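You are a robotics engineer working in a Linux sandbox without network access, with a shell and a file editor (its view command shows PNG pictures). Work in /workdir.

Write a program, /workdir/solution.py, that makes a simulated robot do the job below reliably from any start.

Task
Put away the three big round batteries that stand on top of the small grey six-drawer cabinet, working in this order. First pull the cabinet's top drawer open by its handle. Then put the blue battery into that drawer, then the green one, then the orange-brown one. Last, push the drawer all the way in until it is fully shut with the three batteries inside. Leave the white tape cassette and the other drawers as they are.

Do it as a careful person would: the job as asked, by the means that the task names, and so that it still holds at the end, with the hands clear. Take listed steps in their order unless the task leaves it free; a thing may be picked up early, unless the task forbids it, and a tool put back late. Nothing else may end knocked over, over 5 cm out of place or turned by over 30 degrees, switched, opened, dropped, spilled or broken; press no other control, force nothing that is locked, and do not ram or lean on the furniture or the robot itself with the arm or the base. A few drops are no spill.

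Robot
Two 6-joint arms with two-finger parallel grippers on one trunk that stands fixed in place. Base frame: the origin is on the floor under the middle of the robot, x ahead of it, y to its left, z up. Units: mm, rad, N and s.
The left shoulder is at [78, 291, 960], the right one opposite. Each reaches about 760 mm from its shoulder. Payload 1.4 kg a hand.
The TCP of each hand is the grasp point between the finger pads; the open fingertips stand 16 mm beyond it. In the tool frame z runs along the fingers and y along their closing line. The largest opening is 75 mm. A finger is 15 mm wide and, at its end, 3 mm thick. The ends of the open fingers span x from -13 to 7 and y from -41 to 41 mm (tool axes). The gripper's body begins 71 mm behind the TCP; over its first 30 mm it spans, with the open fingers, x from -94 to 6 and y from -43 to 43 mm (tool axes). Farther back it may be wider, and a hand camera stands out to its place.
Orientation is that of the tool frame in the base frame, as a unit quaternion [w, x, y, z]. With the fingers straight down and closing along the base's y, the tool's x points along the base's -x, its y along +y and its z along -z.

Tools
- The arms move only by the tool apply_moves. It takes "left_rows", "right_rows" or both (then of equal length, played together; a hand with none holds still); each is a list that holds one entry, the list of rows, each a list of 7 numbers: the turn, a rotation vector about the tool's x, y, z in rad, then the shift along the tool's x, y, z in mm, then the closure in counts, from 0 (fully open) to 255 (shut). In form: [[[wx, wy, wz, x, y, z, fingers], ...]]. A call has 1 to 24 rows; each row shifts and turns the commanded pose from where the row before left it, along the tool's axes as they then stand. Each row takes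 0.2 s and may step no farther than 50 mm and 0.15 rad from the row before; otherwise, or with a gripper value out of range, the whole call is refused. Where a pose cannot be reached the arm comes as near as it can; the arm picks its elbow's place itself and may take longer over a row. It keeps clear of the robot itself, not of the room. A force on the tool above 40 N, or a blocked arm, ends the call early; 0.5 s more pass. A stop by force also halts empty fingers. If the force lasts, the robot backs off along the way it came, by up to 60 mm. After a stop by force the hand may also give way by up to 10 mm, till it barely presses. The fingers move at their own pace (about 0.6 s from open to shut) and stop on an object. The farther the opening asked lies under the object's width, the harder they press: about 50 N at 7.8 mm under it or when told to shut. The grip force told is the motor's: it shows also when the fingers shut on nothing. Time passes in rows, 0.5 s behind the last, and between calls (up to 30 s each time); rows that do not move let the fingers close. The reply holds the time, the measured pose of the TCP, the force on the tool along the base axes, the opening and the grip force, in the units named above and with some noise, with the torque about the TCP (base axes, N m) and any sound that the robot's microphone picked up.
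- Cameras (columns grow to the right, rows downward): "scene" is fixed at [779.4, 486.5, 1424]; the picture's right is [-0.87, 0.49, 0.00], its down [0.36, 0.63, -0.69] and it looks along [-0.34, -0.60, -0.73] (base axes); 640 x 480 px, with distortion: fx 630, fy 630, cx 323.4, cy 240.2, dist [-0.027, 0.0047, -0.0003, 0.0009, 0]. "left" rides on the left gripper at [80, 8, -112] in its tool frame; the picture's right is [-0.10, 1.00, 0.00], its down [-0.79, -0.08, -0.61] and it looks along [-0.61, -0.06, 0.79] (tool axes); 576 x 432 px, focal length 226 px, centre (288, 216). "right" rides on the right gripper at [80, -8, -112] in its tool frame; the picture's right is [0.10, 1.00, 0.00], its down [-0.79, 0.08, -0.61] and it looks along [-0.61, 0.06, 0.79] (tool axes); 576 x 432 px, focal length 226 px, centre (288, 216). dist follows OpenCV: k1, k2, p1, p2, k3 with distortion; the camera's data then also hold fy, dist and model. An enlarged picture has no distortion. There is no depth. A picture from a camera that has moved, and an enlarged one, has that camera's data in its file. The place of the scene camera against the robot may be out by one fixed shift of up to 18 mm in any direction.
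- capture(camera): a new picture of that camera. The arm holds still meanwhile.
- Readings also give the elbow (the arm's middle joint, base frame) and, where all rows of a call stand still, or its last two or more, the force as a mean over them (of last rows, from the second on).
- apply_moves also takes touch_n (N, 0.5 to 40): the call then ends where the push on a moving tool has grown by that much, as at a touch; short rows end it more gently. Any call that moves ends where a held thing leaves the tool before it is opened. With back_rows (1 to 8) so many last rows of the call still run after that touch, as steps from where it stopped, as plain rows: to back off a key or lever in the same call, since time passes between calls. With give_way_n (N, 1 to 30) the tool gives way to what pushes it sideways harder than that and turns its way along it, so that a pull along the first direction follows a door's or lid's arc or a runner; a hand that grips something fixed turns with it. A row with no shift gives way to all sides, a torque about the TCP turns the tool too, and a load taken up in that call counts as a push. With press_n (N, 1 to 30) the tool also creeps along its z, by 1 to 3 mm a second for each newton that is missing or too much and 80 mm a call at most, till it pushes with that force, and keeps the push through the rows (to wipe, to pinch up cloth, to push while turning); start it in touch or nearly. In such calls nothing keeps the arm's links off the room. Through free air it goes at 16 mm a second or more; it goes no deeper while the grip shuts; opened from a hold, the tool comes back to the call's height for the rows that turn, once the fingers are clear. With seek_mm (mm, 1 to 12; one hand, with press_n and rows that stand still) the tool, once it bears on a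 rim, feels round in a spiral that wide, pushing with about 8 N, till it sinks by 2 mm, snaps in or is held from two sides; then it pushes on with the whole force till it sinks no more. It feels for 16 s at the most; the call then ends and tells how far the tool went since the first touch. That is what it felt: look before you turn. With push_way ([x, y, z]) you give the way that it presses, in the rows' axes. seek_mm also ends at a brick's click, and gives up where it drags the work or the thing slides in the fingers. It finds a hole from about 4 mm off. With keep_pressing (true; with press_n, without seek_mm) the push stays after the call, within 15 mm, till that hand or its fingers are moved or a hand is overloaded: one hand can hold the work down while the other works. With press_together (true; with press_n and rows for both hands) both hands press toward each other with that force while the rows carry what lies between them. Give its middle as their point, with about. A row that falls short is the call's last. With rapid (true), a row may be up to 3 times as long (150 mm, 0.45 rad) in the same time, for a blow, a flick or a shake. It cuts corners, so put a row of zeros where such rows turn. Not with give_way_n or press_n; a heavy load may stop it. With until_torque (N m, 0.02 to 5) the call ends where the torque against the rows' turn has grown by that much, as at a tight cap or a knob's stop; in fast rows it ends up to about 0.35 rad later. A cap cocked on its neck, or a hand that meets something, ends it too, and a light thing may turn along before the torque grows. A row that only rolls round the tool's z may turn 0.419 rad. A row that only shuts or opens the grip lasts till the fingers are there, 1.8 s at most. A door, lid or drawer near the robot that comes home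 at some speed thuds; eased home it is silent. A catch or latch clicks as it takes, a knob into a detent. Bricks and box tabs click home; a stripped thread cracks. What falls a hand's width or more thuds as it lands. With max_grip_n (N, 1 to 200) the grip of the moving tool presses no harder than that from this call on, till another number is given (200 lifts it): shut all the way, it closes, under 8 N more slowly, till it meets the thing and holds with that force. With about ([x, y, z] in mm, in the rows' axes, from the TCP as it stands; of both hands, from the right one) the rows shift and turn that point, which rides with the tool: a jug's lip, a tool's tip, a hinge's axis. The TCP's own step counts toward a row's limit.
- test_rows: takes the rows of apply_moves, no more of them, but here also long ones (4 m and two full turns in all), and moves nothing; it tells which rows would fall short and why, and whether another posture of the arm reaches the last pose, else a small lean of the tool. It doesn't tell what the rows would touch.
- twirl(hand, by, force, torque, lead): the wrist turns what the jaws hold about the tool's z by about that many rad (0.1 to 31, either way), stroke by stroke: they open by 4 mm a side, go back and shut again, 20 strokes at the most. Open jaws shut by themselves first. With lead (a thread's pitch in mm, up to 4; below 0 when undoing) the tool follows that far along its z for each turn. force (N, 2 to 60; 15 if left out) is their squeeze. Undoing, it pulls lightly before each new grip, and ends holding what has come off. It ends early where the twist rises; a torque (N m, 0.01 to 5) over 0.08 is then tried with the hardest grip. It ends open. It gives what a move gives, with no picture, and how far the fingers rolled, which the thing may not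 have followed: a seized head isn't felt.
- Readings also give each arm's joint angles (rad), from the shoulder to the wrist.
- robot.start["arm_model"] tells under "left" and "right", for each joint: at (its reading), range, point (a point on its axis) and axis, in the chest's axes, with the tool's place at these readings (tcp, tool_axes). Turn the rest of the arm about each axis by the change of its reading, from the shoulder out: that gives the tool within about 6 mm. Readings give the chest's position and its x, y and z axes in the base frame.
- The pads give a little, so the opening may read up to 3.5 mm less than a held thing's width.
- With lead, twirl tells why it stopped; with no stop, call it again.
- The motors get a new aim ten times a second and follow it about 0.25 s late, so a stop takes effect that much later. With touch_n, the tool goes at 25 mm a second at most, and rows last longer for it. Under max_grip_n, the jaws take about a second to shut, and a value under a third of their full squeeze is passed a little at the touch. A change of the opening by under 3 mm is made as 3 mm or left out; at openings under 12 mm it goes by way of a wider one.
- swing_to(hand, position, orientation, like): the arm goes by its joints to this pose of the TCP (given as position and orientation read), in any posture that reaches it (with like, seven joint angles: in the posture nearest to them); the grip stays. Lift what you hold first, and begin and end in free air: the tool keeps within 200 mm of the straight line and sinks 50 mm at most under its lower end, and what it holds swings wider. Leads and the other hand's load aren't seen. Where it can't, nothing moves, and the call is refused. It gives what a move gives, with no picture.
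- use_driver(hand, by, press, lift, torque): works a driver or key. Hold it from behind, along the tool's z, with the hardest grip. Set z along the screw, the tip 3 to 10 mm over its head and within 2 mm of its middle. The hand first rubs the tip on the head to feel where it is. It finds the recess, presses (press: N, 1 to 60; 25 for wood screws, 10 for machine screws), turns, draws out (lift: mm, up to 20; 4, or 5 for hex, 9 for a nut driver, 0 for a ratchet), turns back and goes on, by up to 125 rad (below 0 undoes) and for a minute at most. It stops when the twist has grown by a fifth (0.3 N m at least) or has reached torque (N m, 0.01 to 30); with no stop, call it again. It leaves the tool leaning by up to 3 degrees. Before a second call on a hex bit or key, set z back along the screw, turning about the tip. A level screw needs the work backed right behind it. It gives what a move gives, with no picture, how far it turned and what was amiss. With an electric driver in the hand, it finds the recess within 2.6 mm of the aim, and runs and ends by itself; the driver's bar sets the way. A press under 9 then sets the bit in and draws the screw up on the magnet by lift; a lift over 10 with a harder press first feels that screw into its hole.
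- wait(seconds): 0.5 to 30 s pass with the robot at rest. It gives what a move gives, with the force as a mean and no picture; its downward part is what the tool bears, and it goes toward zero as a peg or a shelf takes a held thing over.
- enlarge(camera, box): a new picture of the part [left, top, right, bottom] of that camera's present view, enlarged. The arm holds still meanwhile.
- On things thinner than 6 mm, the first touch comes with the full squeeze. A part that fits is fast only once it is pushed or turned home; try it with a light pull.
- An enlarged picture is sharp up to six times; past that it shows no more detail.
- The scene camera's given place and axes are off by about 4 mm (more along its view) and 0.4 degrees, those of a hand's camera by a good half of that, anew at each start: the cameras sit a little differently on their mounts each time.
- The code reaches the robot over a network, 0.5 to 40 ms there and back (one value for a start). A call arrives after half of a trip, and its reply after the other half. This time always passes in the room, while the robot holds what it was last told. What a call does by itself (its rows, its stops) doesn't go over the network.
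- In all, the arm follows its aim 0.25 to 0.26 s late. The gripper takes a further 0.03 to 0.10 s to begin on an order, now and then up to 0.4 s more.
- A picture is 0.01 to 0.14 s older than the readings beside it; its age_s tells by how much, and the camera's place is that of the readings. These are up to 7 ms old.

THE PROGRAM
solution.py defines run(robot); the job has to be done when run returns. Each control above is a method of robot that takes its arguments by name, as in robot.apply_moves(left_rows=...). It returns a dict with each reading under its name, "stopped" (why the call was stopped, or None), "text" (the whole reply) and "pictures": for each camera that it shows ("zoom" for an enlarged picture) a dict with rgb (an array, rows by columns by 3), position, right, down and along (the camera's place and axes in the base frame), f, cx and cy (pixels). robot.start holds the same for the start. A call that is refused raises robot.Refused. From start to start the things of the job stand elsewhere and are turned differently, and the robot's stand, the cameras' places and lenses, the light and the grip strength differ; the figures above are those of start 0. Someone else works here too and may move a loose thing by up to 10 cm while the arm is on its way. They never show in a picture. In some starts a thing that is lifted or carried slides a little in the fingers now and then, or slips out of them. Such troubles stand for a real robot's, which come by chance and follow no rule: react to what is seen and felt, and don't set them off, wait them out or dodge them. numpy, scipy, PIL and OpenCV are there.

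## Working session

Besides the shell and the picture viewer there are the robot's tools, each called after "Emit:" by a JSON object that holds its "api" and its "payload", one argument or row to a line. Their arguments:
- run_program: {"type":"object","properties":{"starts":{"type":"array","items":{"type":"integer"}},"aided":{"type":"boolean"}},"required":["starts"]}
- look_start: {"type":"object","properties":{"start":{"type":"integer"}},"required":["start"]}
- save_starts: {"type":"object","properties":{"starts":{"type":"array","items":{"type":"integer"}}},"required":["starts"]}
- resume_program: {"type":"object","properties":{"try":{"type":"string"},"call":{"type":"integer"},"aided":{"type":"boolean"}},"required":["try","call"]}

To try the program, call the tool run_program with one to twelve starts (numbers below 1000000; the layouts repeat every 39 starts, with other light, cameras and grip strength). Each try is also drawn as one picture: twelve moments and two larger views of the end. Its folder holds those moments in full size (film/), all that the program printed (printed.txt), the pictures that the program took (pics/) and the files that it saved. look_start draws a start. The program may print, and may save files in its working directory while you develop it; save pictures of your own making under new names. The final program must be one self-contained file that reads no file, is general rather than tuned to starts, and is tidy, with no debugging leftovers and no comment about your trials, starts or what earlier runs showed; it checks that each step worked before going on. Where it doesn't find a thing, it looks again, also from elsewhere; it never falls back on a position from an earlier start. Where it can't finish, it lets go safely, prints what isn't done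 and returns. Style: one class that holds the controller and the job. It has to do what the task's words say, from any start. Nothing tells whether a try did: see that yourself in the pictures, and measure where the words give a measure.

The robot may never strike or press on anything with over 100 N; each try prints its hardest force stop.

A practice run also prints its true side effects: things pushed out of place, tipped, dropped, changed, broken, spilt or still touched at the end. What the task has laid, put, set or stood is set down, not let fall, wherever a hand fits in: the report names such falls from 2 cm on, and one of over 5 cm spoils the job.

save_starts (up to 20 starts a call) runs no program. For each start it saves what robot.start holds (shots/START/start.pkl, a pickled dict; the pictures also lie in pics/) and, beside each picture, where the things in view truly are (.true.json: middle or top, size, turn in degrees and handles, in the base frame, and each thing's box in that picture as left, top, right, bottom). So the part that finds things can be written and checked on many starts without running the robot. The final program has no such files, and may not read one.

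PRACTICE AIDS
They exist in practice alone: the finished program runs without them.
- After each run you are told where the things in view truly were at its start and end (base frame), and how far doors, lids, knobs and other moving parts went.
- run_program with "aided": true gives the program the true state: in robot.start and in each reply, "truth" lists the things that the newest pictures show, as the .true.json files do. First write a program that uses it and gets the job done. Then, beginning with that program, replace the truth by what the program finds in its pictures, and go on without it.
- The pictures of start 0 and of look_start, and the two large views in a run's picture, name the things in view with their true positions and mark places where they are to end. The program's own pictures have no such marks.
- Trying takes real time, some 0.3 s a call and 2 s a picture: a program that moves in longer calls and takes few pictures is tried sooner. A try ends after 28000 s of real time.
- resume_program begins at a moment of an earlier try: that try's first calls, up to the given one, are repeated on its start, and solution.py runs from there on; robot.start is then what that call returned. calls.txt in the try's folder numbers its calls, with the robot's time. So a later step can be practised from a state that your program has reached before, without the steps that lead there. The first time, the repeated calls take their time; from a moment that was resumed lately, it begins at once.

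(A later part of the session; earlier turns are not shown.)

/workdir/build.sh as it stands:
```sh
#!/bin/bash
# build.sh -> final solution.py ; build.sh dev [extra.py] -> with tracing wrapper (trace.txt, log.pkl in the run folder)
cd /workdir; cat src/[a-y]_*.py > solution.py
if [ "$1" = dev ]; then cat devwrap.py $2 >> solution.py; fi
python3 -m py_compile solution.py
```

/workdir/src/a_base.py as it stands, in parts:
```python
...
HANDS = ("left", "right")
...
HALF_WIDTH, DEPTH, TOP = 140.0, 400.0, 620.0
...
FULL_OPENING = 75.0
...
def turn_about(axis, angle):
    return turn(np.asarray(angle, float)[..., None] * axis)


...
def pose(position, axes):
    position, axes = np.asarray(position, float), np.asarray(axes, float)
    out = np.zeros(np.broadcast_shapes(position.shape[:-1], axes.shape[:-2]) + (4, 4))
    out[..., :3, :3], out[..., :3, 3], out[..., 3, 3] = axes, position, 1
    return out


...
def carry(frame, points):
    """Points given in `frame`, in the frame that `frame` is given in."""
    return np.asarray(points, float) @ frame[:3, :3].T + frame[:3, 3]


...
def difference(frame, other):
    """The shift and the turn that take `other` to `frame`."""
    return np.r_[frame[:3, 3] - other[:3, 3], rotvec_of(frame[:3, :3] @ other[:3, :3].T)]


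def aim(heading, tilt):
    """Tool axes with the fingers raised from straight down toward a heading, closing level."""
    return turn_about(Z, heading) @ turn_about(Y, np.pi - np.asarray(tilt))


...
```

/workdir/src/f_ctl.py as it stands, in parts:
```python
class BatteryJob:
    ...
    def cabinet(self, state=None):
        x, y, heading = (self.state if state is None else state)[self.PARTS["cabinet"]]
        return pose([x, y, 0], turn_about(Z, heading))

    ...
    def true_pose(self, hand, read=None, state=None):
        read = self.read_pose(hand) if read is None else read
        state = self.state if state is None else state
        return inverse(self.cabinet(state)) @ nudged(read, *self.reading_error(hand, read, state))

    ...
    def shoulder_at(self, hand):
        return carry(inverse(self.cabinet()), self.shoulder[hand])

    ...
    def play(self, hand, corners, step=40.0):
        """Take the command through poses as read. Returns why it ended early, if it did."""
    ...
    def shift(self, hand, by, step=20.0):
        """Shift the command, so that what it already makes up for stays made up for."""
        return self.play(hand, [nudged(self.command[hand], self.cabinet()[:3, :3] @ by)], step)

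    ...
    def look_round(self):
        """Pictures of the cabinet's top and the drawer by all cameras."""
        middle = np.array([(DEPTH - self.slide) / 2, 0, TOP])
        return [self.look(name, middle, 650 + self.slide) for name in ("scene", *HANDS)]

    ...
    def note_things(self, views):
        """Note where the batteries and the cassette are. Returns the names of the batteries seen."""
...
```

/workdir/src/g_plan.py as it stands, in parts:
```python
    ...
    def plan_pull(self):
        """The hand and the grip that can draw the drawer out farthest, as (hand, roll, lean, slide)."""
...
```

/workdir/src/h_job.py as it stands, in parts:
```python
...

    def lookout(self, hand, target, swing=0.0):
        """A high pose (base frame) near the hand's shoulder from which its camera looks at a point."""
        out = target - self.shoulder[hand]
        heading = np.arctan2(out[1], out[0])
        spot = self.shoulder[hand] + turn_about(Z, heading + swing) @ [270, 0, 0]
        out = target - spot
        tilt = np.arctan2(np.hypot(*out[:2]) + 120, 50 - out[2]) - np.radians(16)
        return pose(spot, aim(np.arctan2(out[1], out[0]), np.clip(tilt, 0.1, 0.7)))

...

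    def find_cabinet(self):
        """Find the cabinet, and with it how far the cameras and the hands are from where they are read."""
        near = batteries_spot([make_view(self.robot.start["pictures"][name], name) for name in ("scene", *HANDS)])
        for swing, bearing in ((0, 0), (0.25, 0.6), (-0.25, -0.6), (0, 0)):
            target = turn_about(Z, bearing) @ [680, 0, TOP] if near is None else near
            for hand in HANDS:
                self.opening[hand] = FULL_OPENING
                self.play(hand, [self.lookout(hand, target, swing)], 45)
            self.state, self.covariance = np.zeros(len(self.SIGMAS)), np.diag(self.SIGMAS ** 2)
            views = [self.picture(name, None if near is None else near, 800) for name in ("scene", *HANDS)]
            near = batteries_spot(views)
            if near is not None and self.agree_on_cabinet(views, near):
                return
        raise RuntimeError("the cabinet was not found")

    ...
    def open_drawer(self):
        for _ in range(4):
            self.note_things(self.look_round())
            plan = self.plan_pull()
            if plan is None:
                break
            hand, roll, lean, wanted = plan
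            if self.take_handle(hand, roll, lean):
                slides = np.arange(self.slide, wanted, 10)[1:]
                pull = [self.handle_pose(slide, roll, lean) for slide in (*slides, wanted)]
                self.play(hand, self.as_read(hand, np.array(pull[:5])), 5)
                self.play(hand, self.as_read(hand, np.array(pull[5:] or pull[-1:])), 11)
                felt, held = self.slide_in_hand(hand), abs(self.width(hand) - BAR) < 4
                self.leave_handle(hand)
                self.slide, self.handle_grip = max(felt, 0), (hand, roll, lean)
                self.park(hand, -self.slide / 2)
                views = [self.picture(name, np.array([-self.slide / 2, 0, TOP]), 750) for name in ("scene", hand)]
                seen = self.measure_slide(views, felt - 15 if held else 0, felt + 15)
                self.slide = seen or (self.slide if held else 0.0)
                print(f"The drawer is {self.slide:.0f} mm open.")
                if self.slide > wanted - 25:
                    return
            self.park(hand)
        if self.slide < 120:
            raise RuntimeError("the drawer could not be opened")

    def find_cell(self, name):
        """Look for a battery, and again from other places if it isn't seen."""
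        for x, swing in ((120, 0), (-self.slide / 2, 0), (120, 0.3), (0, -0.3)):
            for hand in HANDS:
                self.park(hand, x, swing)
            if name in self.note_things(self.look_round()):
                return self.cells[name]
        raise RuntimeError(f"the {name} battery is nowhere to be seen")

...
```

View /workdir/runs/007_start0/film.png

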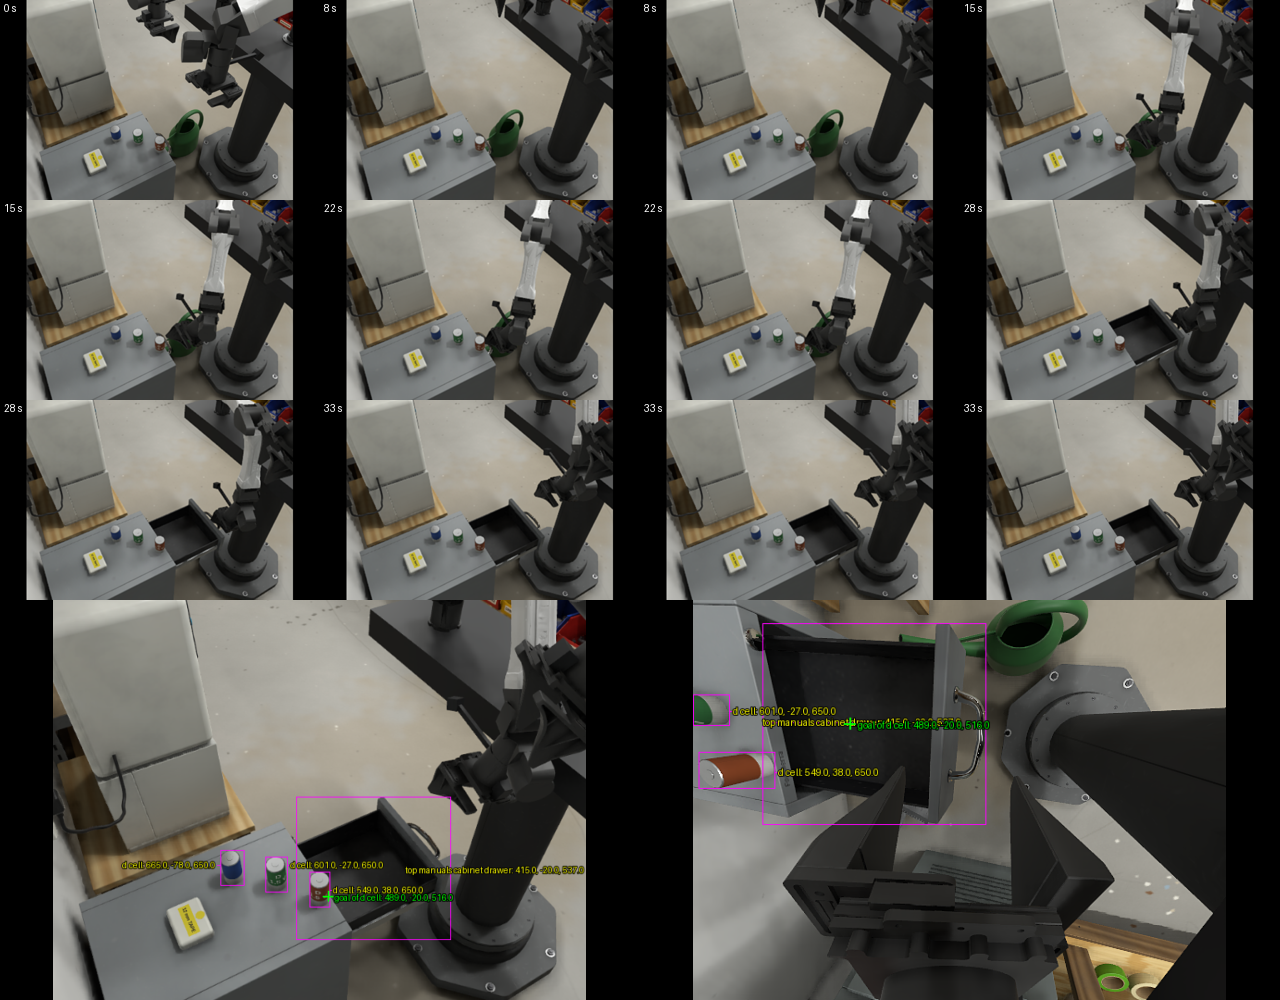

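```bash
cd /workdir; cat summ.py; python3 summ.py; ls runs/007_start0/film runs/007_start0/pics; cat mont.py
```

```text
import pickle,json,glob,sys,numpy as np
for s in sorted(int(p.split('/')[1]) for p in glob.glob('shots/*')):
    d=pickle.load(open(f'shots/{s}/start.pkl','rb'))
    t=json.load(open(f'shots/{s}/pics/000_scene.true.json'))['things']
    o=f'{s:3d} '
    for x in t:
        if 'drawer' in x['name']: o+=f"H{x['handles'][0]} ax{x['axis'][:2]} "
        elif 'cell' in x['name']: o+=f"c{[int(v) for v in x['centre']]} "
        else: o+=x['name'][:6]+str([int(v) for v in x['centre']])
    print(o)
    print('      L',d['left_position'],'R',d['right_position'],'cam',d['pictures']['scene']['position'],d['pictures']['scene']['f'],d['chest position'])
  0 H[490.0, -20.0, 552.0] ax[-1.0, 0.0] c[665, -78, 650] c[601, -27, 650] c[549, 38, 650] dehumi[562, -465, 920]
      L [379.7, 108.0, 871.9] R [372.5, -219.6, 891.6] cam [ 779.4  486.5 1424. ] 630.0 [0.1, -0.0, 960.1]
  1 H[540.0, -70.0, 552.0] ax[-1.0, 0.0] c[789, -197, 650] c[621, -68, 650] c[632, 19, 650] dehumi[612, -515, 920]
      L [323.2, 85.9, 913.4] R [336.6, -204.3, 965.6] cam [ 144.8 -733.1 1288.6] 630.0 [-0.0, -0.1, 960.1]
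  2 H[467.0, 226.0, 552.0] ax[-0.71, -0.71] c[699, 334, 650] c[656, 535, 650] c[554, 392, 650] furnac[19, 582, 780]
      L [295.2, 343.1, 950.9] R [270.6, 28.2, 945.1] cam [ 465.1 -435.9 1403. ] 630.0 [0.0, -0.0, 960.1]
  3 H[590.0, -20.0, 552.0] ax[-1.0, 0.0] c[647, -50, 650] c[709, -135, 650] c[692, 32, 650] dehumi[662, -465, 920]furnac[525, 548, 780]
      L [366.5, 150.1, 864.5] R [343.9, -196.3, 881.6] cam [ 854.8 -534.4 1467.2] 630.0 [0.0, 0.1, 960.1]
  4 H[540.0, -70.0, 552.0] ax[-1.0, 0.0] c[686, -143, 650] c[688, -67, 650] c[595, -109, 650] dehumi[612, -515, 920]
      L [325.5, 78.5, 888.1] R [337.4, -203.9, 946.4] cam [  17.9 -707.4 1209.4] 630.0 [0.0, 0.0, 960.0]
  5 H[490.0, -20.0, 552.0] ax[-1.0, 0.0] c[558, -90, 650] c[625, -103, 650] c[580, 94, 650] 
      L [314.0, 114.2, 960.6] R [361.5, -158.4, 870.2] cam [ 664.  -573.6 1468.7] 630.0 [0.1, 0.1, 960.1]
  6 H[590.0, 30.0, 552.0] ax[-1.0, 0.0] c[656, -28, 650] c[727, -1, 650] c[675, 150, 650] dehumi[662, -415, 920]
      L [346.5, 192.7, 867.4] R [398.5, -186.5, 893.1] cam [ 468.5 -720.5 1321.3] 630.0 [0.1, -0.1, 960.0]
  7 H[490.0, -70.0, 552.0] ax[-1.0, 0.0] c[685, -49, 650] c[638, -165, 650] c[555, -43, 650] dehumi[562, -515, 920]
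      L [377.0, 121.4, 876.7] R [311.9, -238.2, 905.0] cam [ -38.7 -883.5 1593.8] 630.0 [0.1, -0.1, 960.0]
  8 H[540.0, 30.0, 552.0] ax[-1.0, 0.0] c[710, -65, 650] c[624, 32, 650] c[724, 58, 650] dehumi[612, -415, 920]
      L [355.0, 173.9, 857.8] R [368.5, -140.1, 936.5] cam [ 869.7  540.5 1422. ] 630.0 [-0.2, -0.2, 960.0]
  9 H[431.0, 332.0, 552.0] ax[-0.71, -0.71] c[573, 502, 650] c[532, 551, 650] c[489, 506, 650] new la[635, 581, 630]
      L [371.7, 390.1, 904.7] R [269.4, 46.2, 836.3] cam [ 583.  -385.4 1345.4] 630.0 [-0.1, -0.1, 959.9]
 10 H[540.0, 30.0, 552.0] ax[-1.0, 0.0] c[705, 6, 650] c[758, -67, 650] c[634, 66, 650] dehumi[612, -415, 920]
      L [314.7, 114.2, 946.9] R [372.6, -129.1, 867.7] cam [  98.2 -676.1 1237.1] 630.0 [0.3, 0.1, 960.0]
 11 H[490.0, -70.0, 552.0] ax[-1.0, 0.0] c[666, -43, 650] c[637, 41, 650] c[751, -75, 650] dehumi[562, -515, 920]
      L [370.7, 137.9, 937.6] R [343.6, -189.9, 947.3] cam [ 197.9 -560.  1479.7] 630.0 [-0.0, -0.1, 960.0]
 12 H[467.0, 226.0, 552.0] ax[-0.71, -0.71] c[663, 367, 650] c[606, 523, 650] c[555, 477, 650] 
      L [281.5, 341.7, 868.4] R [270.5, 37.5, 911.3] cam [ 728.5 -523.9 1193.8] 591.4 [0.1, -0.0, 959.9]
 13 H[490.0, -70.0, 552.0] ax[-1.0, 0.0] c[583, -67, 650] c[676, -18, 650] c[605, 37, 650] 
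      L [373.5, 128.7, 919.0] R [355.3, -172.5, 876.8] cam [ 531.  -632.5 1464.1] 630.0 [0.1, -0.0, 960.0]
 14 H[540.0, -20.0, 552.0] ax[-1.0, 0.0] c[656, 47, 650] c[685, -100, 650] c[612, -48, 650] dehumi[612, -465, 920]furnac[475, 548, 780]
      L [354.4, 174.6, 928.5] R [359.1, -163.6, 913.6] cam [  77.1 -662.8 1249.9] 630.0 [-0.1, -0.0, 960.1]
 15 H[431.0, 332.0, 552.0] ax[-0.71, -0.71] c[650, 426, 650] c[519, 539, 650] c[501, 400, 650] 
      L [315.5, 444.7, 940.4] R [269.6, 33.8, 908.0] cam [ 641.2 -343.2 1351.9] 630.0 [-0.0, 0.1, 960.2]
 16 H[490.0, -170.0, 552.0] ax[-1.0, 0.0] c[716, -147, 650] c[783, -166, 650] c[770, -97, 650] furnac[425, 398, 780]
      L [331.1, 37.0, 911.8] R [346.6, -240.5, 875.0] cam [ 267.1 -637.  1509.2] 630.0 [0.0, -0.0, 959.9]
 17 H[540.0, -20.0, 552.0] ax[-1.0, 0.0] c[609, -74, 650] c[732, -100, 650] c[624, 51, 650] dehumi[612, -465, 920]
      L [358.5, 169.0, 882.6] R [359.8, -161.7, 938.3] cam [ 142.7 -619.7 1344.6] 630.0 [-0.0, 0.1, 960.2]
 18 H[440.0, -120.0, 552.0] ax[-1.0, 0.0] c[592, -79, 650] c[707, 2, 650] c[563, 5, 650] dehumi[512, -565, 920]furnac[375, 448, 780]
      L [382.8, 101.2, 881.9] R [403.2, -253.4, 884.2] cam [ 243.7 -882.8 1205.9] 630.0 [-0.0, -0.1, 960.0]
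 19 H[540.0, -20.0, 552.0] ax[-1.0, 0.0] c[757, -75, 650] c[664, -126, 650] c[662, -45, 650] dehumi[612, -465, 920]
      L [316.6, 106.7, 950.4] R [342.0, -191.7, 953.7] cam [ 149.7 -717.8 1275.4] 630.0 [-0.1, 0.1, 960.0]
 20 H[490.0, -70.0, 552.0] ax[-1.0, 0.0] c[671, -103, 650] c[721, -44, 650] c[594, -40, 650] dehumi[562, -515, 920]
      L [269.4, 52.0, 947.7] R [350.7, -181.4, 886.8] cam [ 269.  -677.5 1423.3] 630.0 [-0.0, -0.0, 960.0]
 21 H[540.0, -20.0, 552.0] ax[-1.0, 0.0] c[647, -122, 650] c[655, -34, 650] c[727, 96, 650] dehumi[612, -465, 920]
      L [386.3, 170.6, 919.4] R [366.8, -144.1, 915.0] cam [ 772.6  608.2 1425.4] 630.0 [-0.0, 0.1, 960.1]
 22 H[490.0, -20.0, 552.0] ax[-1.0, 0.0] c[559, -60, 650] c[732, -142, 650] c[655, -39, 650] dehumi[562, -465, 920]furnac[425, 548, 780]
      L [371.9, 127.1, 880.7] R [349.5, -183.1, 966.1] cam [  77.1 -697.5 1275.3] 630.0 [-0.1, 0.0, 960.0]
 23 H[490.0, -20.0, 552.0] ax[-1.0, 0.0] c[705, -108, 650] c[629, -57, 650] c[721, 73, 650] dehumi[562, -465, 920]
      L [370.0, 139.8, 917.5] R [367.6, -142.3, 930.9] cam [ 773.1  742.  1221.6] 630.0 [-0.0, 0.0, 960.0]
 24 H[490.0, -20.0, 552.0] ax[-1.0, 0.0] c[549, -136, 650] c[616, -7, 650] c[554, -32, 650] dehumi[562, -465, 920]furnac[425, 548, 780]
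      L [378.2, 113.3, 875.5] R [351.3, -178.9, 957.0] cam [ 156.4 -621.  1403.3] 630.0 [-0.0, 0.0, 960.1]
 25 H[540.0, 30.0, 552.0] ax[-1.0, 0.0] c[674, 12, 650] c[705, 132, 650] c[639, 82, 650] dehumi[612, -415, 920]
      L [380.9, 243.1, 873.9] R [321.2, -87.9, 954.2] cam [ 294.3 -546.6 1425.9] 630.0 [-0.1, -0.1, 960.1]
 26 H[396.0, 226.0, 552.0] ax[-0.71, -0.71] c[633, 329, 650] c[713, 385, 650] c[489, 376, 650] 
      L [333.5, 369.9, 960.5] R [266.1, 53.1, 863.6] cam [ 867.  -351.1 1786.3] 630.0 [0.1, 0.1, 959.9]
 27 H[490.0, -70.0, 552.0] ax[-1.0, 0.0] c[601, -124, 650] c[746, -110, 650] c[558, 1, 650] 
      L [329.7, 59.1, 911.1] R [406.7, -229.3, 858.4] cam [ 785.4  625.9 1247. ] 630.0 [-0.0, 0.1, 960.1]
 28 H[490.0, -70.0, 552.0] ax[-1.0, 0.0] c[575, -186, 650] c[604, -21, 650] c[595, 51, 650] dehumi[562, -515, 920]
      L [316.0, 102.7, 935.9] R [346.3, -190.1, 909.1] cam [ 288.3 -867.4 1185.8] 630.0 [0.0, 0.0, 960.0]
 29 H[440.0, -120.0, 552.0] ax[-1.0, 0.0] c[623, -240, 650] c[737, -90, 650] c[675, -41, 650] dehumi[512, -565, 920]dehumi[781, -400, 684]
      L [269.4, 46.1, 953.8] R [400.2, -352.6, 879.7] cam [ 715.8  425.1 1403.1] 630.0 [-0.1, 0.1, 959.9]
 30 H[540.0, -20.0, 552.0] ax[-1.0, 0.0] c[728, -129, 650] c[723, 90, 650] c[719, 30, 650] dehumi[612, -465, 920]
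      L [397.3, 205.5, 874.4] R [352.2, -177.5, 912.9] cam [ 127.  -944.2 1524.8] 630.0 [-0.2, -0.2, 960.1]
 31 H[490.0, -70.0, 552.0] ax[-1.0, 0.0] c[660, -56, 650] c[705, -167, 650] c[690, 26, 650] dehumi[562, -515, 920]furnac[425, 498, 780]dehumi[831, -350, 684]
      L [312.5, 118.5, 950.1] R [432.8, -300.8, 877.3] cam [ 557.3  518.5 1438.8] 630.0 [-0.1, 0.0, 960.0]
 32 H[540.0, -70.0, 552.0] ax[-1.0, 0.0] c[604, -190, 650] c[707, -190, 650] c[605, -41, 650] dehumi[612, -515, 920]
      L [374.5, 118.8, 868.8] R [347.9, -186.9, 868.0] cam [ 463.  -829.4 1263.3] 630.0 [0.0, -0.1, 960.1]
 33 H[490.0, -70.0, 552.0] ax[-1.0, 0.0] c[611, -183, 650] c[586, -71, 650] c[677, 46, 650] dehumi[562, -515, 920]furnac[425, 498, 780]
      L [322.9, 89.6, 967.5] R [362.1, -248.8, 942.5] cam [  60.9 -772.  1221.5] 630.0 [-0.0, -0.1, 960.1]
 34 H[540.0, 30.0, 552.0] ax[-1.0, 0.0] c[593, -30, 650] c[683, -13, 650] c[605, 152, 650] dehumi[612, -415, 920]
      L [309.9, 126.4, 964.3] R [370.0, -136.5, 895.0] cam [ 183.5 -913.  1565.5] 630.0 [-0.1, -0.0, 960.0]
 35 H[540.0, 30.0, 552.0] ax[-1.0, 0.0] c[709, 8, 650] c[643, 154, 650] c[628, -29, 650] dehumi[612, -415, 920]
      L [341.4, 199.3, 960.8] R [369.1, -139.9, 877.3] cam [ 709.9  580.  1468.1] 630.0 [0.0, -0.1, 960.0]
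 36 H[540.0, -20.0, 552.0] ax[-1.0, 0.0] c[666, -110, 650] c[729, 14, 650] c[660, 63, 650] dehumi[612, -465, 920]furnac[475, 548, 780]
      L [360.1, 163.8, 938.7] R [339.6, -195.5, 962.2] cam [ -11.1 -645.4 1201.1] 630.0 [-0.2, 0.1, 960.0]
 37 H[490.0, -20.0, 552.0] ax[-1.0, 0.0] c[685, -123, 650] c[619, 31, 650] c[565, -51, 650] 
      L [407.5, 172.5, 896.0] R [363.8, -155.3, 870.6] cam [ 628.  -548.2 1482.9] 630.0 [-0.1, 0.0, 960.0]
 38 H[540.0, 30.0, 552.0] ax[-1.0, 0.0] c[643, -82, 650] c[745, -75, 650] c[614, 129, 650] dehumi[612, -415, 920]
      L [365.5, 150.0, 917.8] R [359.4, -162.1, 942.3] cam [  16.7 -656.  1192.9] 630.0 [-0.2, -0.0, 960.1]
runs/007_start0/film:
00_0s.png
01_8s.png
02_8s.png
03_15s.png
04_15s.png
05_22s.png
06_22s.png
07_28s.png
08_28s.png
09_33s.png
10_33s.png
11_33s.png

runs/007_start0/pics:
000_left.json
000_left.png
000_right.json
000_right.png
000_scene.json
000_scene.png
003_zoom.json
003_zoom.png
004_zoom.json
004_zoom.png
005_zoom.json
005_zoom.png
006_zoom.json
006_zoom.png
008_zoom.json
008_zoom.png
009_zoom.json
009_zoom.png
018_right.json
018_right.png
021_right.json
021_right.png
import cv2,sys,numpy as np
def mont(files,out,cols=4,w=480,labels=None):
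    ims=[]
    for i,f in enumerate(files):
        im=cv2.imread(f) if isinstance(f,str) else f
        im=cv2.resize(im,(w,w*3//4),interpolation=cv2.INTER_AREA)
        if labels: cv2.putText(im,str(labels[i]),(5,20),0,0.6,(0,255,255),2)
        ims.append(im)
    while len(ims)%cols: ims.append(np.zeros_like(ims[0]))
    cv2.imwrite(out,np.vstack([np.hstack(ims[i:i+cols]) for i in range(0,len(ims),cols)]))
if __name__=='__main__':
    cam=sys.argv[1]; ss=[int(a) for a in sys.argv[3:]]
    mont([f'shots/{s}/pics/000_{cam}.png' for s in ss],sys.argv[2],labels=ss)
```

```bash
cd /workdir; python3 - <<'E'
import json,glob
for s in (16,18,2,3,29,31,9):
    seen=set()
    for f in glob.glob(f'shots/{s}/pics/*.true.json'):
        for t in json.load(open(f))['things']:
            if 'cell' in t['name'] or t['name'] in seen: continue
            seen.add(t['name']); print(s,{k:v for k,v in t.items() if k not in('box',)})
E
python3 mont.py scene v/m1.jpg 16 18 2 31 29 26 9 12; python3 mont.py left v/m2.jpg 16 18 2 31 29 26 9 12
```

```text
16 {'name': 'top manuals cabinet drawer', 'centre': [648.0, -170.0, 537.0], 'handles': [[490.0, -170.0, 552.0]], 'moves': 'slides', 'axis': [-1.0, 0.0, 0.0], 'now': 0.0, 'shut_open': [0.0, 315.0]}
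16 {'name': 'furnace service switch', 'centre': [425.0, 398.0, 780.0], 'handles': [[425.0, 392.0, 783.0]], 'moves': 'turns', 'axis': [-1.0, 0.0, 0.0], 'pivot': [425.0, 410.0, 775.0], 'now': 50.0, 'shut_open': [0.0, 50.0]}
18 {'name': 'top manuals cabinet drawer', 'centre': [598.0, -120.0, 537.0], 'handles': [[440.0, -120.0, 552.0]], 'moves': 'slides', 'axis': [-1.0, 0.0, 0.0], 'now': 0.0, 'shut_open': [0.0, 315.0]}
18 {'name': 'dehumidifier power button', 'centre': [512.0, -565.0, 920.0], 'handles': [[508.0, -565.0, 920.0]], 'moves': 'slides', 'axis': [1.0, 0.0, 0.0], 'now': -0.0, 'shut_open': [0.0, 4.0]}
18 {'name': 'furnace service switch', 'centre': [375.0, 448.0, 780.0], 'handles': [[375.0, 442.0, 783.0]], 'moves': 'turns', 'axis': [-1.0, 0.0, 0.0], 'pivot': [375.0, 460.0, 775.0], 'now': 50.0, 'shut_open': [0.0, 50.0]}
2 {'name': 'top manuals cabinet drawer', 'centre': [578.0, 338.0, 537.0], 'handles': [[467.0, 226.0, 552.0]], 'moves': 'slides', 'axis': [-0.71, -0.71, 0.0], 'now': 0.0, 'shut_open': [0.0, 315.0]}
2 {'name': 'furnace service switch', 'centre': [19.0, 582.0, 780.0], 'handles': [[23.0, 578.0, 783.0]], 'moves': 'turns', 'axis': [-0.71, -0.71, 0.0], 'pivot': [11.0, 590.0, 775.0], 'now': 50.0, 'shut_open': [0.0, 50.0]}
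3 {'name': 'top manuals cabinet drawer', 'centre': [748.0, -20.0, 537.0], 'handles': [[590.0, -20.0, 552.0]], 'moves': 'slides', 'axis': [-1.0, 0.0, 0.0], 'now': 0.0, 'shut_open': [0.0, 315.0]}
3 {'name': 'dehumidifier power button', 'centre': [662.0, -465.0, 920.0], 'handles': [[658.0, -465.0, 920.0]], 'moves': 'slides', 'axis': [1.0, 0.0, 0.0], 'now': -0.0, 'shut_open': [0.0, 4.0]}
3 {'name': 'furnace service switch', 'centre': [525.0, 548.0, 780.0], 'handles': [[525.0, 542.0, 783.0]], 'moves': 'turns', 'axis': [-1.0, 0.0, 0.0], 'pivot': [525.0, 560.0, 775.0], 'now': 50.0, 'shut_open': [0.0, 50.0]}
29 {'name': 'top manuals cabinet drawer', 'centre': [598.0, -120.0, 537.0], 'handles': [[440.0, -120.0, 552.0]], 'moves': 'slides', 'axis': [-1.0, 0.0, 0.0], 'now': 0.0, 'shut_open': [0.0, 315.0]}
29 {'name': 'dehumidifier power button', 'centre': [512.0, -565.0, 920.0], 'handles': [[508.0, -565.0, 920.0]], 'moves': 'slides', 'axis': [1.0, 0.0, 0.0], 'now': -0.0, 'shut_open': [0.0, 4.0]}
29 {'name': 'dehumidifier cord', 'centre': [781.0, -400.0, 684.0], 'corners': [[730.0, -498.0, 720.0], [730.0, -498.0, 720.0], [850.0, -327.0, 745.0], [850.0, -327.0, 737.0]], 'top_z': 770.0}
31 {'name': 'top manuals cabinet drawer', 'centre': [648.0, -70.0, 537.0], 'handles': [[490.0, -70.0, 552.0]], 'moves': 'slides', 'axis': [-1.0, 0.0, 0.0], 'now': 0.0, 'shut_open': [0.0, 315.0]}
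31 {'name': 'dehumidifier power button', 'centre': [562.0, -515.0, 920.0], 'handles': [[558.0, -515.0, 920.0]], 'moves': 'slides', 'axis': [1.0, 0.0, 0.0], 'now': -0.0, 'shut_open': [0.0, 4.0]}
31 {'name': 'furnace service switch', 'centre': [425.0, 498.0, 780.0], 'handles': [[425.0, 492.0, 783.0]], 'moves': 'turns', 'axis': [-1.0, 0.0, 0.0], 'pivot': [425.0, 510.0, 775.0], 'now': 50.0, 'shut_open': [0.0, 50.0]}
31 {'name': 'dehumidifier cord', 'centre': [831.0, -350.0, 684.0], 'corners': [[780.0, -448.0, 720.0], [780.0, -448.0, 720.0], [900.0, -277.0, 745.0], [900.0, -277.0, 737.0]], 'top_z': 770.0}
9 {'name': 'top manuals cabinet drawer', 'centre': [543.0, 444.0, 537.0], 'handles': [[431.0, 332.0, 552.0]], 'moves': 'slides', 'axis': [-0.71, -0.71, 0.0], 'now': 0.0, 'shut_open': [0.0, 315.0]}
9 {'name': 'new label tape cassette', 'centre': [635.0, 581.0, 630.0], 'size': [80.0, 60.0, 20.0], 'yaw': 135.0, 'tilt': 0, 'foot_top_z': [620.0, 640.0]}
```

View /workdir/v/m1.jpg

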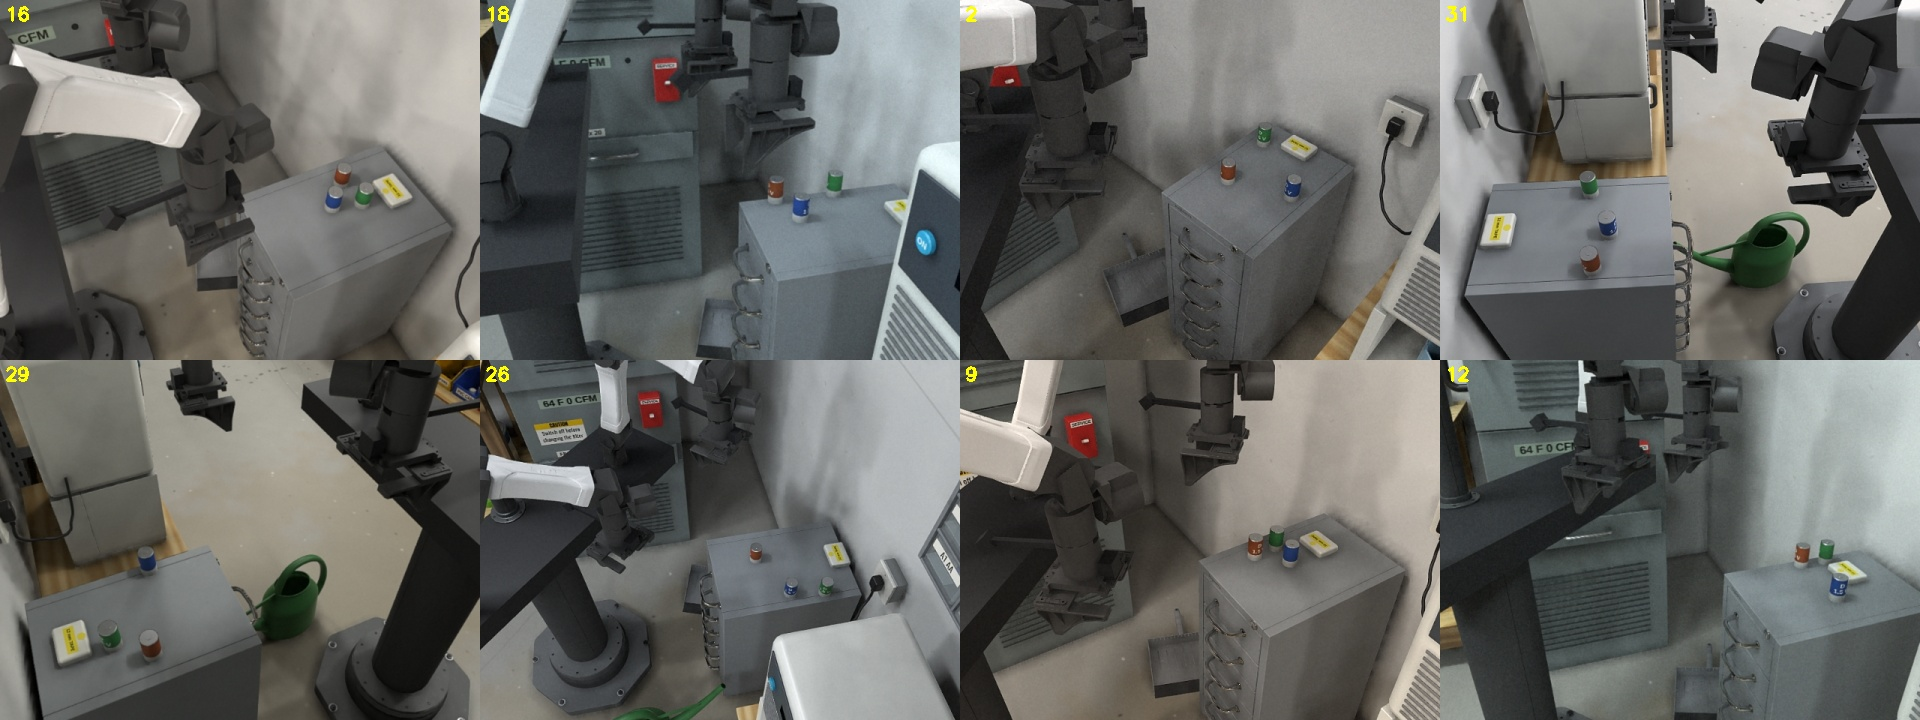

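View /workdir/v/m2.jpg

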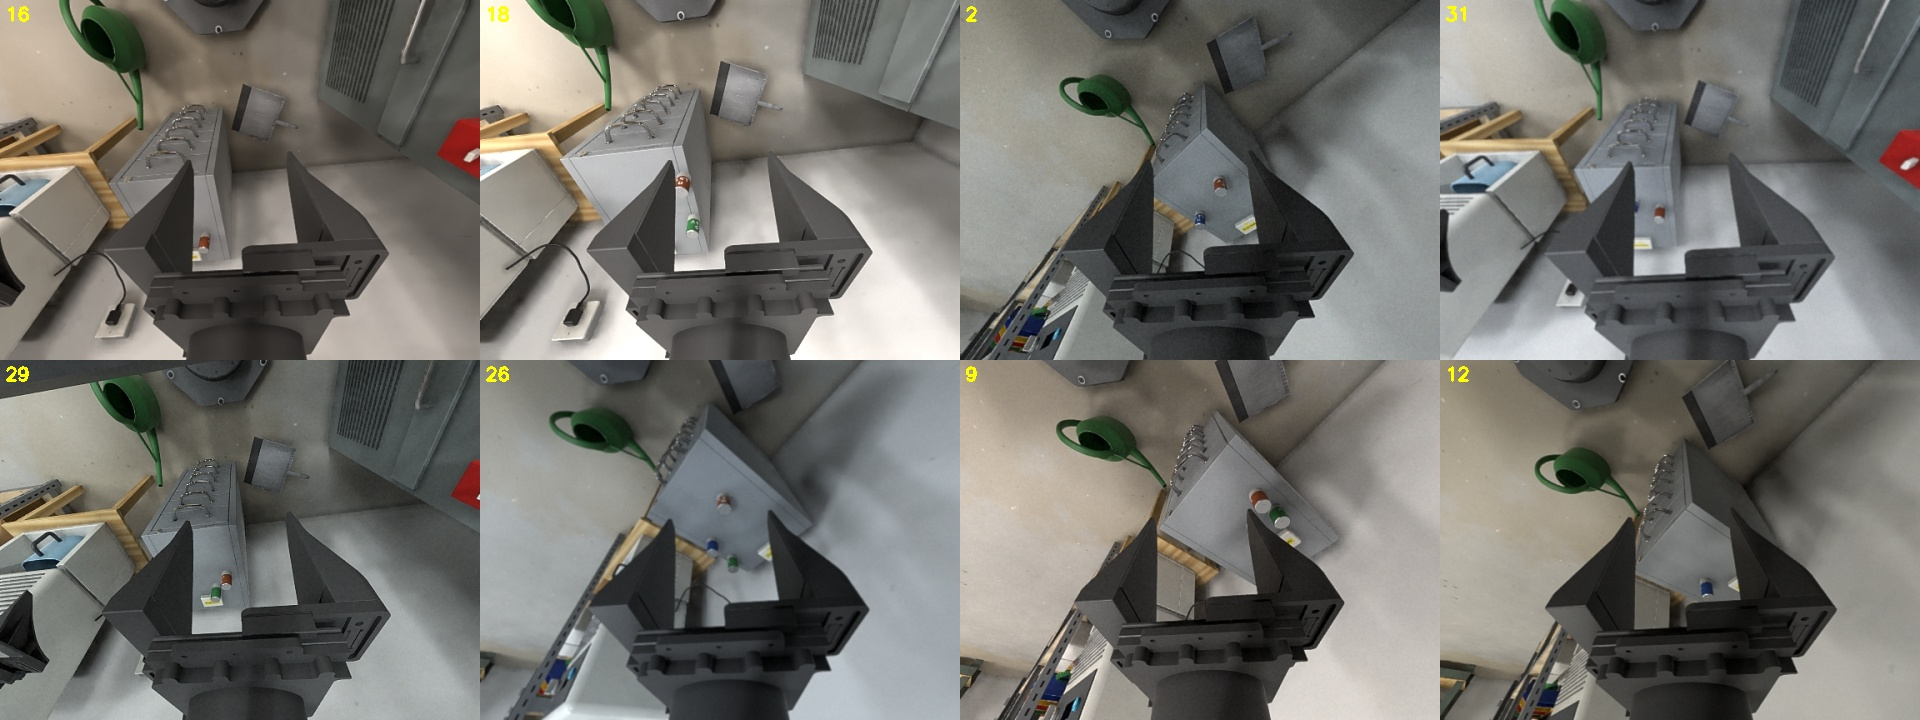

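```bash
cd /workdir; python3 - <<'E'
s=open('src/h_job.py').read()
a=s.index('    def lookout('); b=s.index('    def find_cabinet(')
s=s[:a]+'''    def lookout(self, hand, heading, target, reach=270.0):
        """A high pose near the hand's shoulder from which its camera looks at a point; all in the base frame."""
        spot = self.shoulder[hand] + turn_about(Z, heading) @ [reach, 0, 0]
        out = target - spot
        tilt = np.arctan2(np.hypot(*out[:2]) + 120, 50 - out[2]) - np.radians(16)
        return pose(spot, aim(np.arctan2(out[1], out[0]), np.clip(tilt, 0.1, 0.7)))

    def park(self, hand, x=120.0, aside=290.0):
        """Raise an empty hand and take it back to where it overlooks the cabinet from its own side."""
        here = self.true_pose(hand)
        if here[2, 3] < TOP + 125:
            self.shift(hand, (TOP + 145 - here[2, 3]) * Z, 30)
            if self.true_pose(hand)[2, 3] < TOP + 100:
                self.shift(hand, 15 * X)
                self.shift(hand, (TOP + 145 - self.true_pose(hand)[2, 3]) * Z, 30)
        self.opening[hand] = FULL_OPENING
        across = (aside if hand == "left" else -aside) - self.shoulder_at(hand)[1]
        heading = self.state[2] + np.arcsin(np.clip(across / 270, -0.75, 0.75))
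        goal = self.lookout(hand, heading, carry(self.cabinet(), [x, 0, TOP]))
        if np.abs(difference(goal, self.command[hand]) / np.repeat([20, 0.05], 3)).max() > 1:
            trouble = self.play(hand, [goal], 45)
            if trouble:
                raise RuntimeError(f"the {hand} arm was stopped: {trouble}")

'''+s[b:]
s=s.replace('''                self.play(hand, [self.lookout(hand, target, swing)], 45)
''','''                out = target - self.shoulder[hand]
                self.play(hand, [self.lookout(hand, np.arctan2(out[1], out[0]) + swing, target)], 45)
''')
s=s.replace('''        for _ in range(4):
            self.note_things(self.look_round())
            plan = self.plan_pull()''','''        for _ in range(4):
            for hand in HANDS:
                self.park(hand)
            self.note_things(self.look_round())
            plan = self.plan_pull()''')
s=s.replace('''                    return
            self.park(hand)
        if self.slide < 120''','''                    return
        if self.slide < 120''')
s=s.replace('''for x, swing in ((120, 0), (-self.slide / 2, 0), (120, 0.3), (0, -0.3)):
            for hand in HANDS:
                self.park(hand, x, swing)''','''for x, aside in ((120, 290), (-self.slide / 2, 290), (120, 200), (0, 200)):
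            for hand in HANDS:
                self.park(hand, x, aside)''')
open('src/h_job.py','w').write(s)
E
./build.sh dev
```

```text
(no output)
```

Emit:
{"api": "run_program", "payload": {
  "starts": [0],
  "aided": true
}}

```text
start 0: the program ran to its end; ended at 126 s after 124 calls; force stops 0; side effects: none; picture: runs/008_start0/film.png
truly, at the start (base frame, mm): top manuals cabinet drawer middle [648.0, -20.0, 537.0], slid to 0.0 (shut 0.0, open 315.0); d cell middle [665.0, -78.0, 650.0], turned -15.0 degrees; d cell middle [601.0, -27.0, 650.0], turned 171.0 degrees; d cell middle [549.0, 38.0, 650.0], turned 143.0 degrees; dehumidifier power button middle [562.0, -465.0, 920.0], slid to -0.0 (shut 0.0, open 4.0)
truly, at the end (base frame, mm): top manuals cabinet drawer middle [416.0, -20.0, 537.0], slid to 231.4 (shut 0.0, open 315.0); d cell middle [468.0, 28.0, 545.0], turned 23.0 degrees; top manuals cabinet drawer inside top [490.0, -20.0, 516.0], turned -90.0 degrees; d cell middle [454.0, -52.0, 545.0], turned -144.0 degrees; d cell middle [394.0, 26.0, 545.0], turned 83.0 degrees; furnace service switch middle [425.0, 548.0, 780.0], turned to 50.0 degrees (shut 0.0, open 50.0)
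truly, parts that move: top manuals cabinet drawer slides from 0 (shut) to 315 (open) mm: 0 at the start, 0 to 231.6 on the way, 231.4 at the end; dehumidifier power button slides from 0 (shut) to 4 (open) mm: -0 at the start, -0 to -0 on the way, -0 at the end; second manuals cabinet drawer slides from 0 (shut) to 315 (open) mm: 0 at the start, 0 to 0 on the way, 0 at the end; third manuals cabinet drawer slides from 0 (shut) to 315 (open) mm: 0 at the start, 0 to 0 on the way, 0 at the end; fourth manuals cabinet drawer slides from 0 (shut) to 315 (open) mm: 0 at the start, 0 to 0 on the way, 0 at the end; fifth manuals cabinet drawer slides from 0 (shut) to 315 (open) mm: 0 at the start, 0 to 0 on the way, 0 at the end; furnace service switch turns from 0 (shut) to 50 (open) degrees: 50 at the start, 50 to 50 on the way, 50 at the end; furnace burner door turns from 0 (shut) to 100 (open) degrees: 0 at the start, 0 to 0 on the way, 0 at the end
The drawer is 235 mm open.
The blue battery is in the drawer.
The green battery is in the drawer.
The orange-brown battery is in the drawer.
Stopped, because the right arm was stopped: row 10 (row 10: the arm would meet the robot's body; short by 6.0 mm and 0.017 rad). Not done: shut the drawer.
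```

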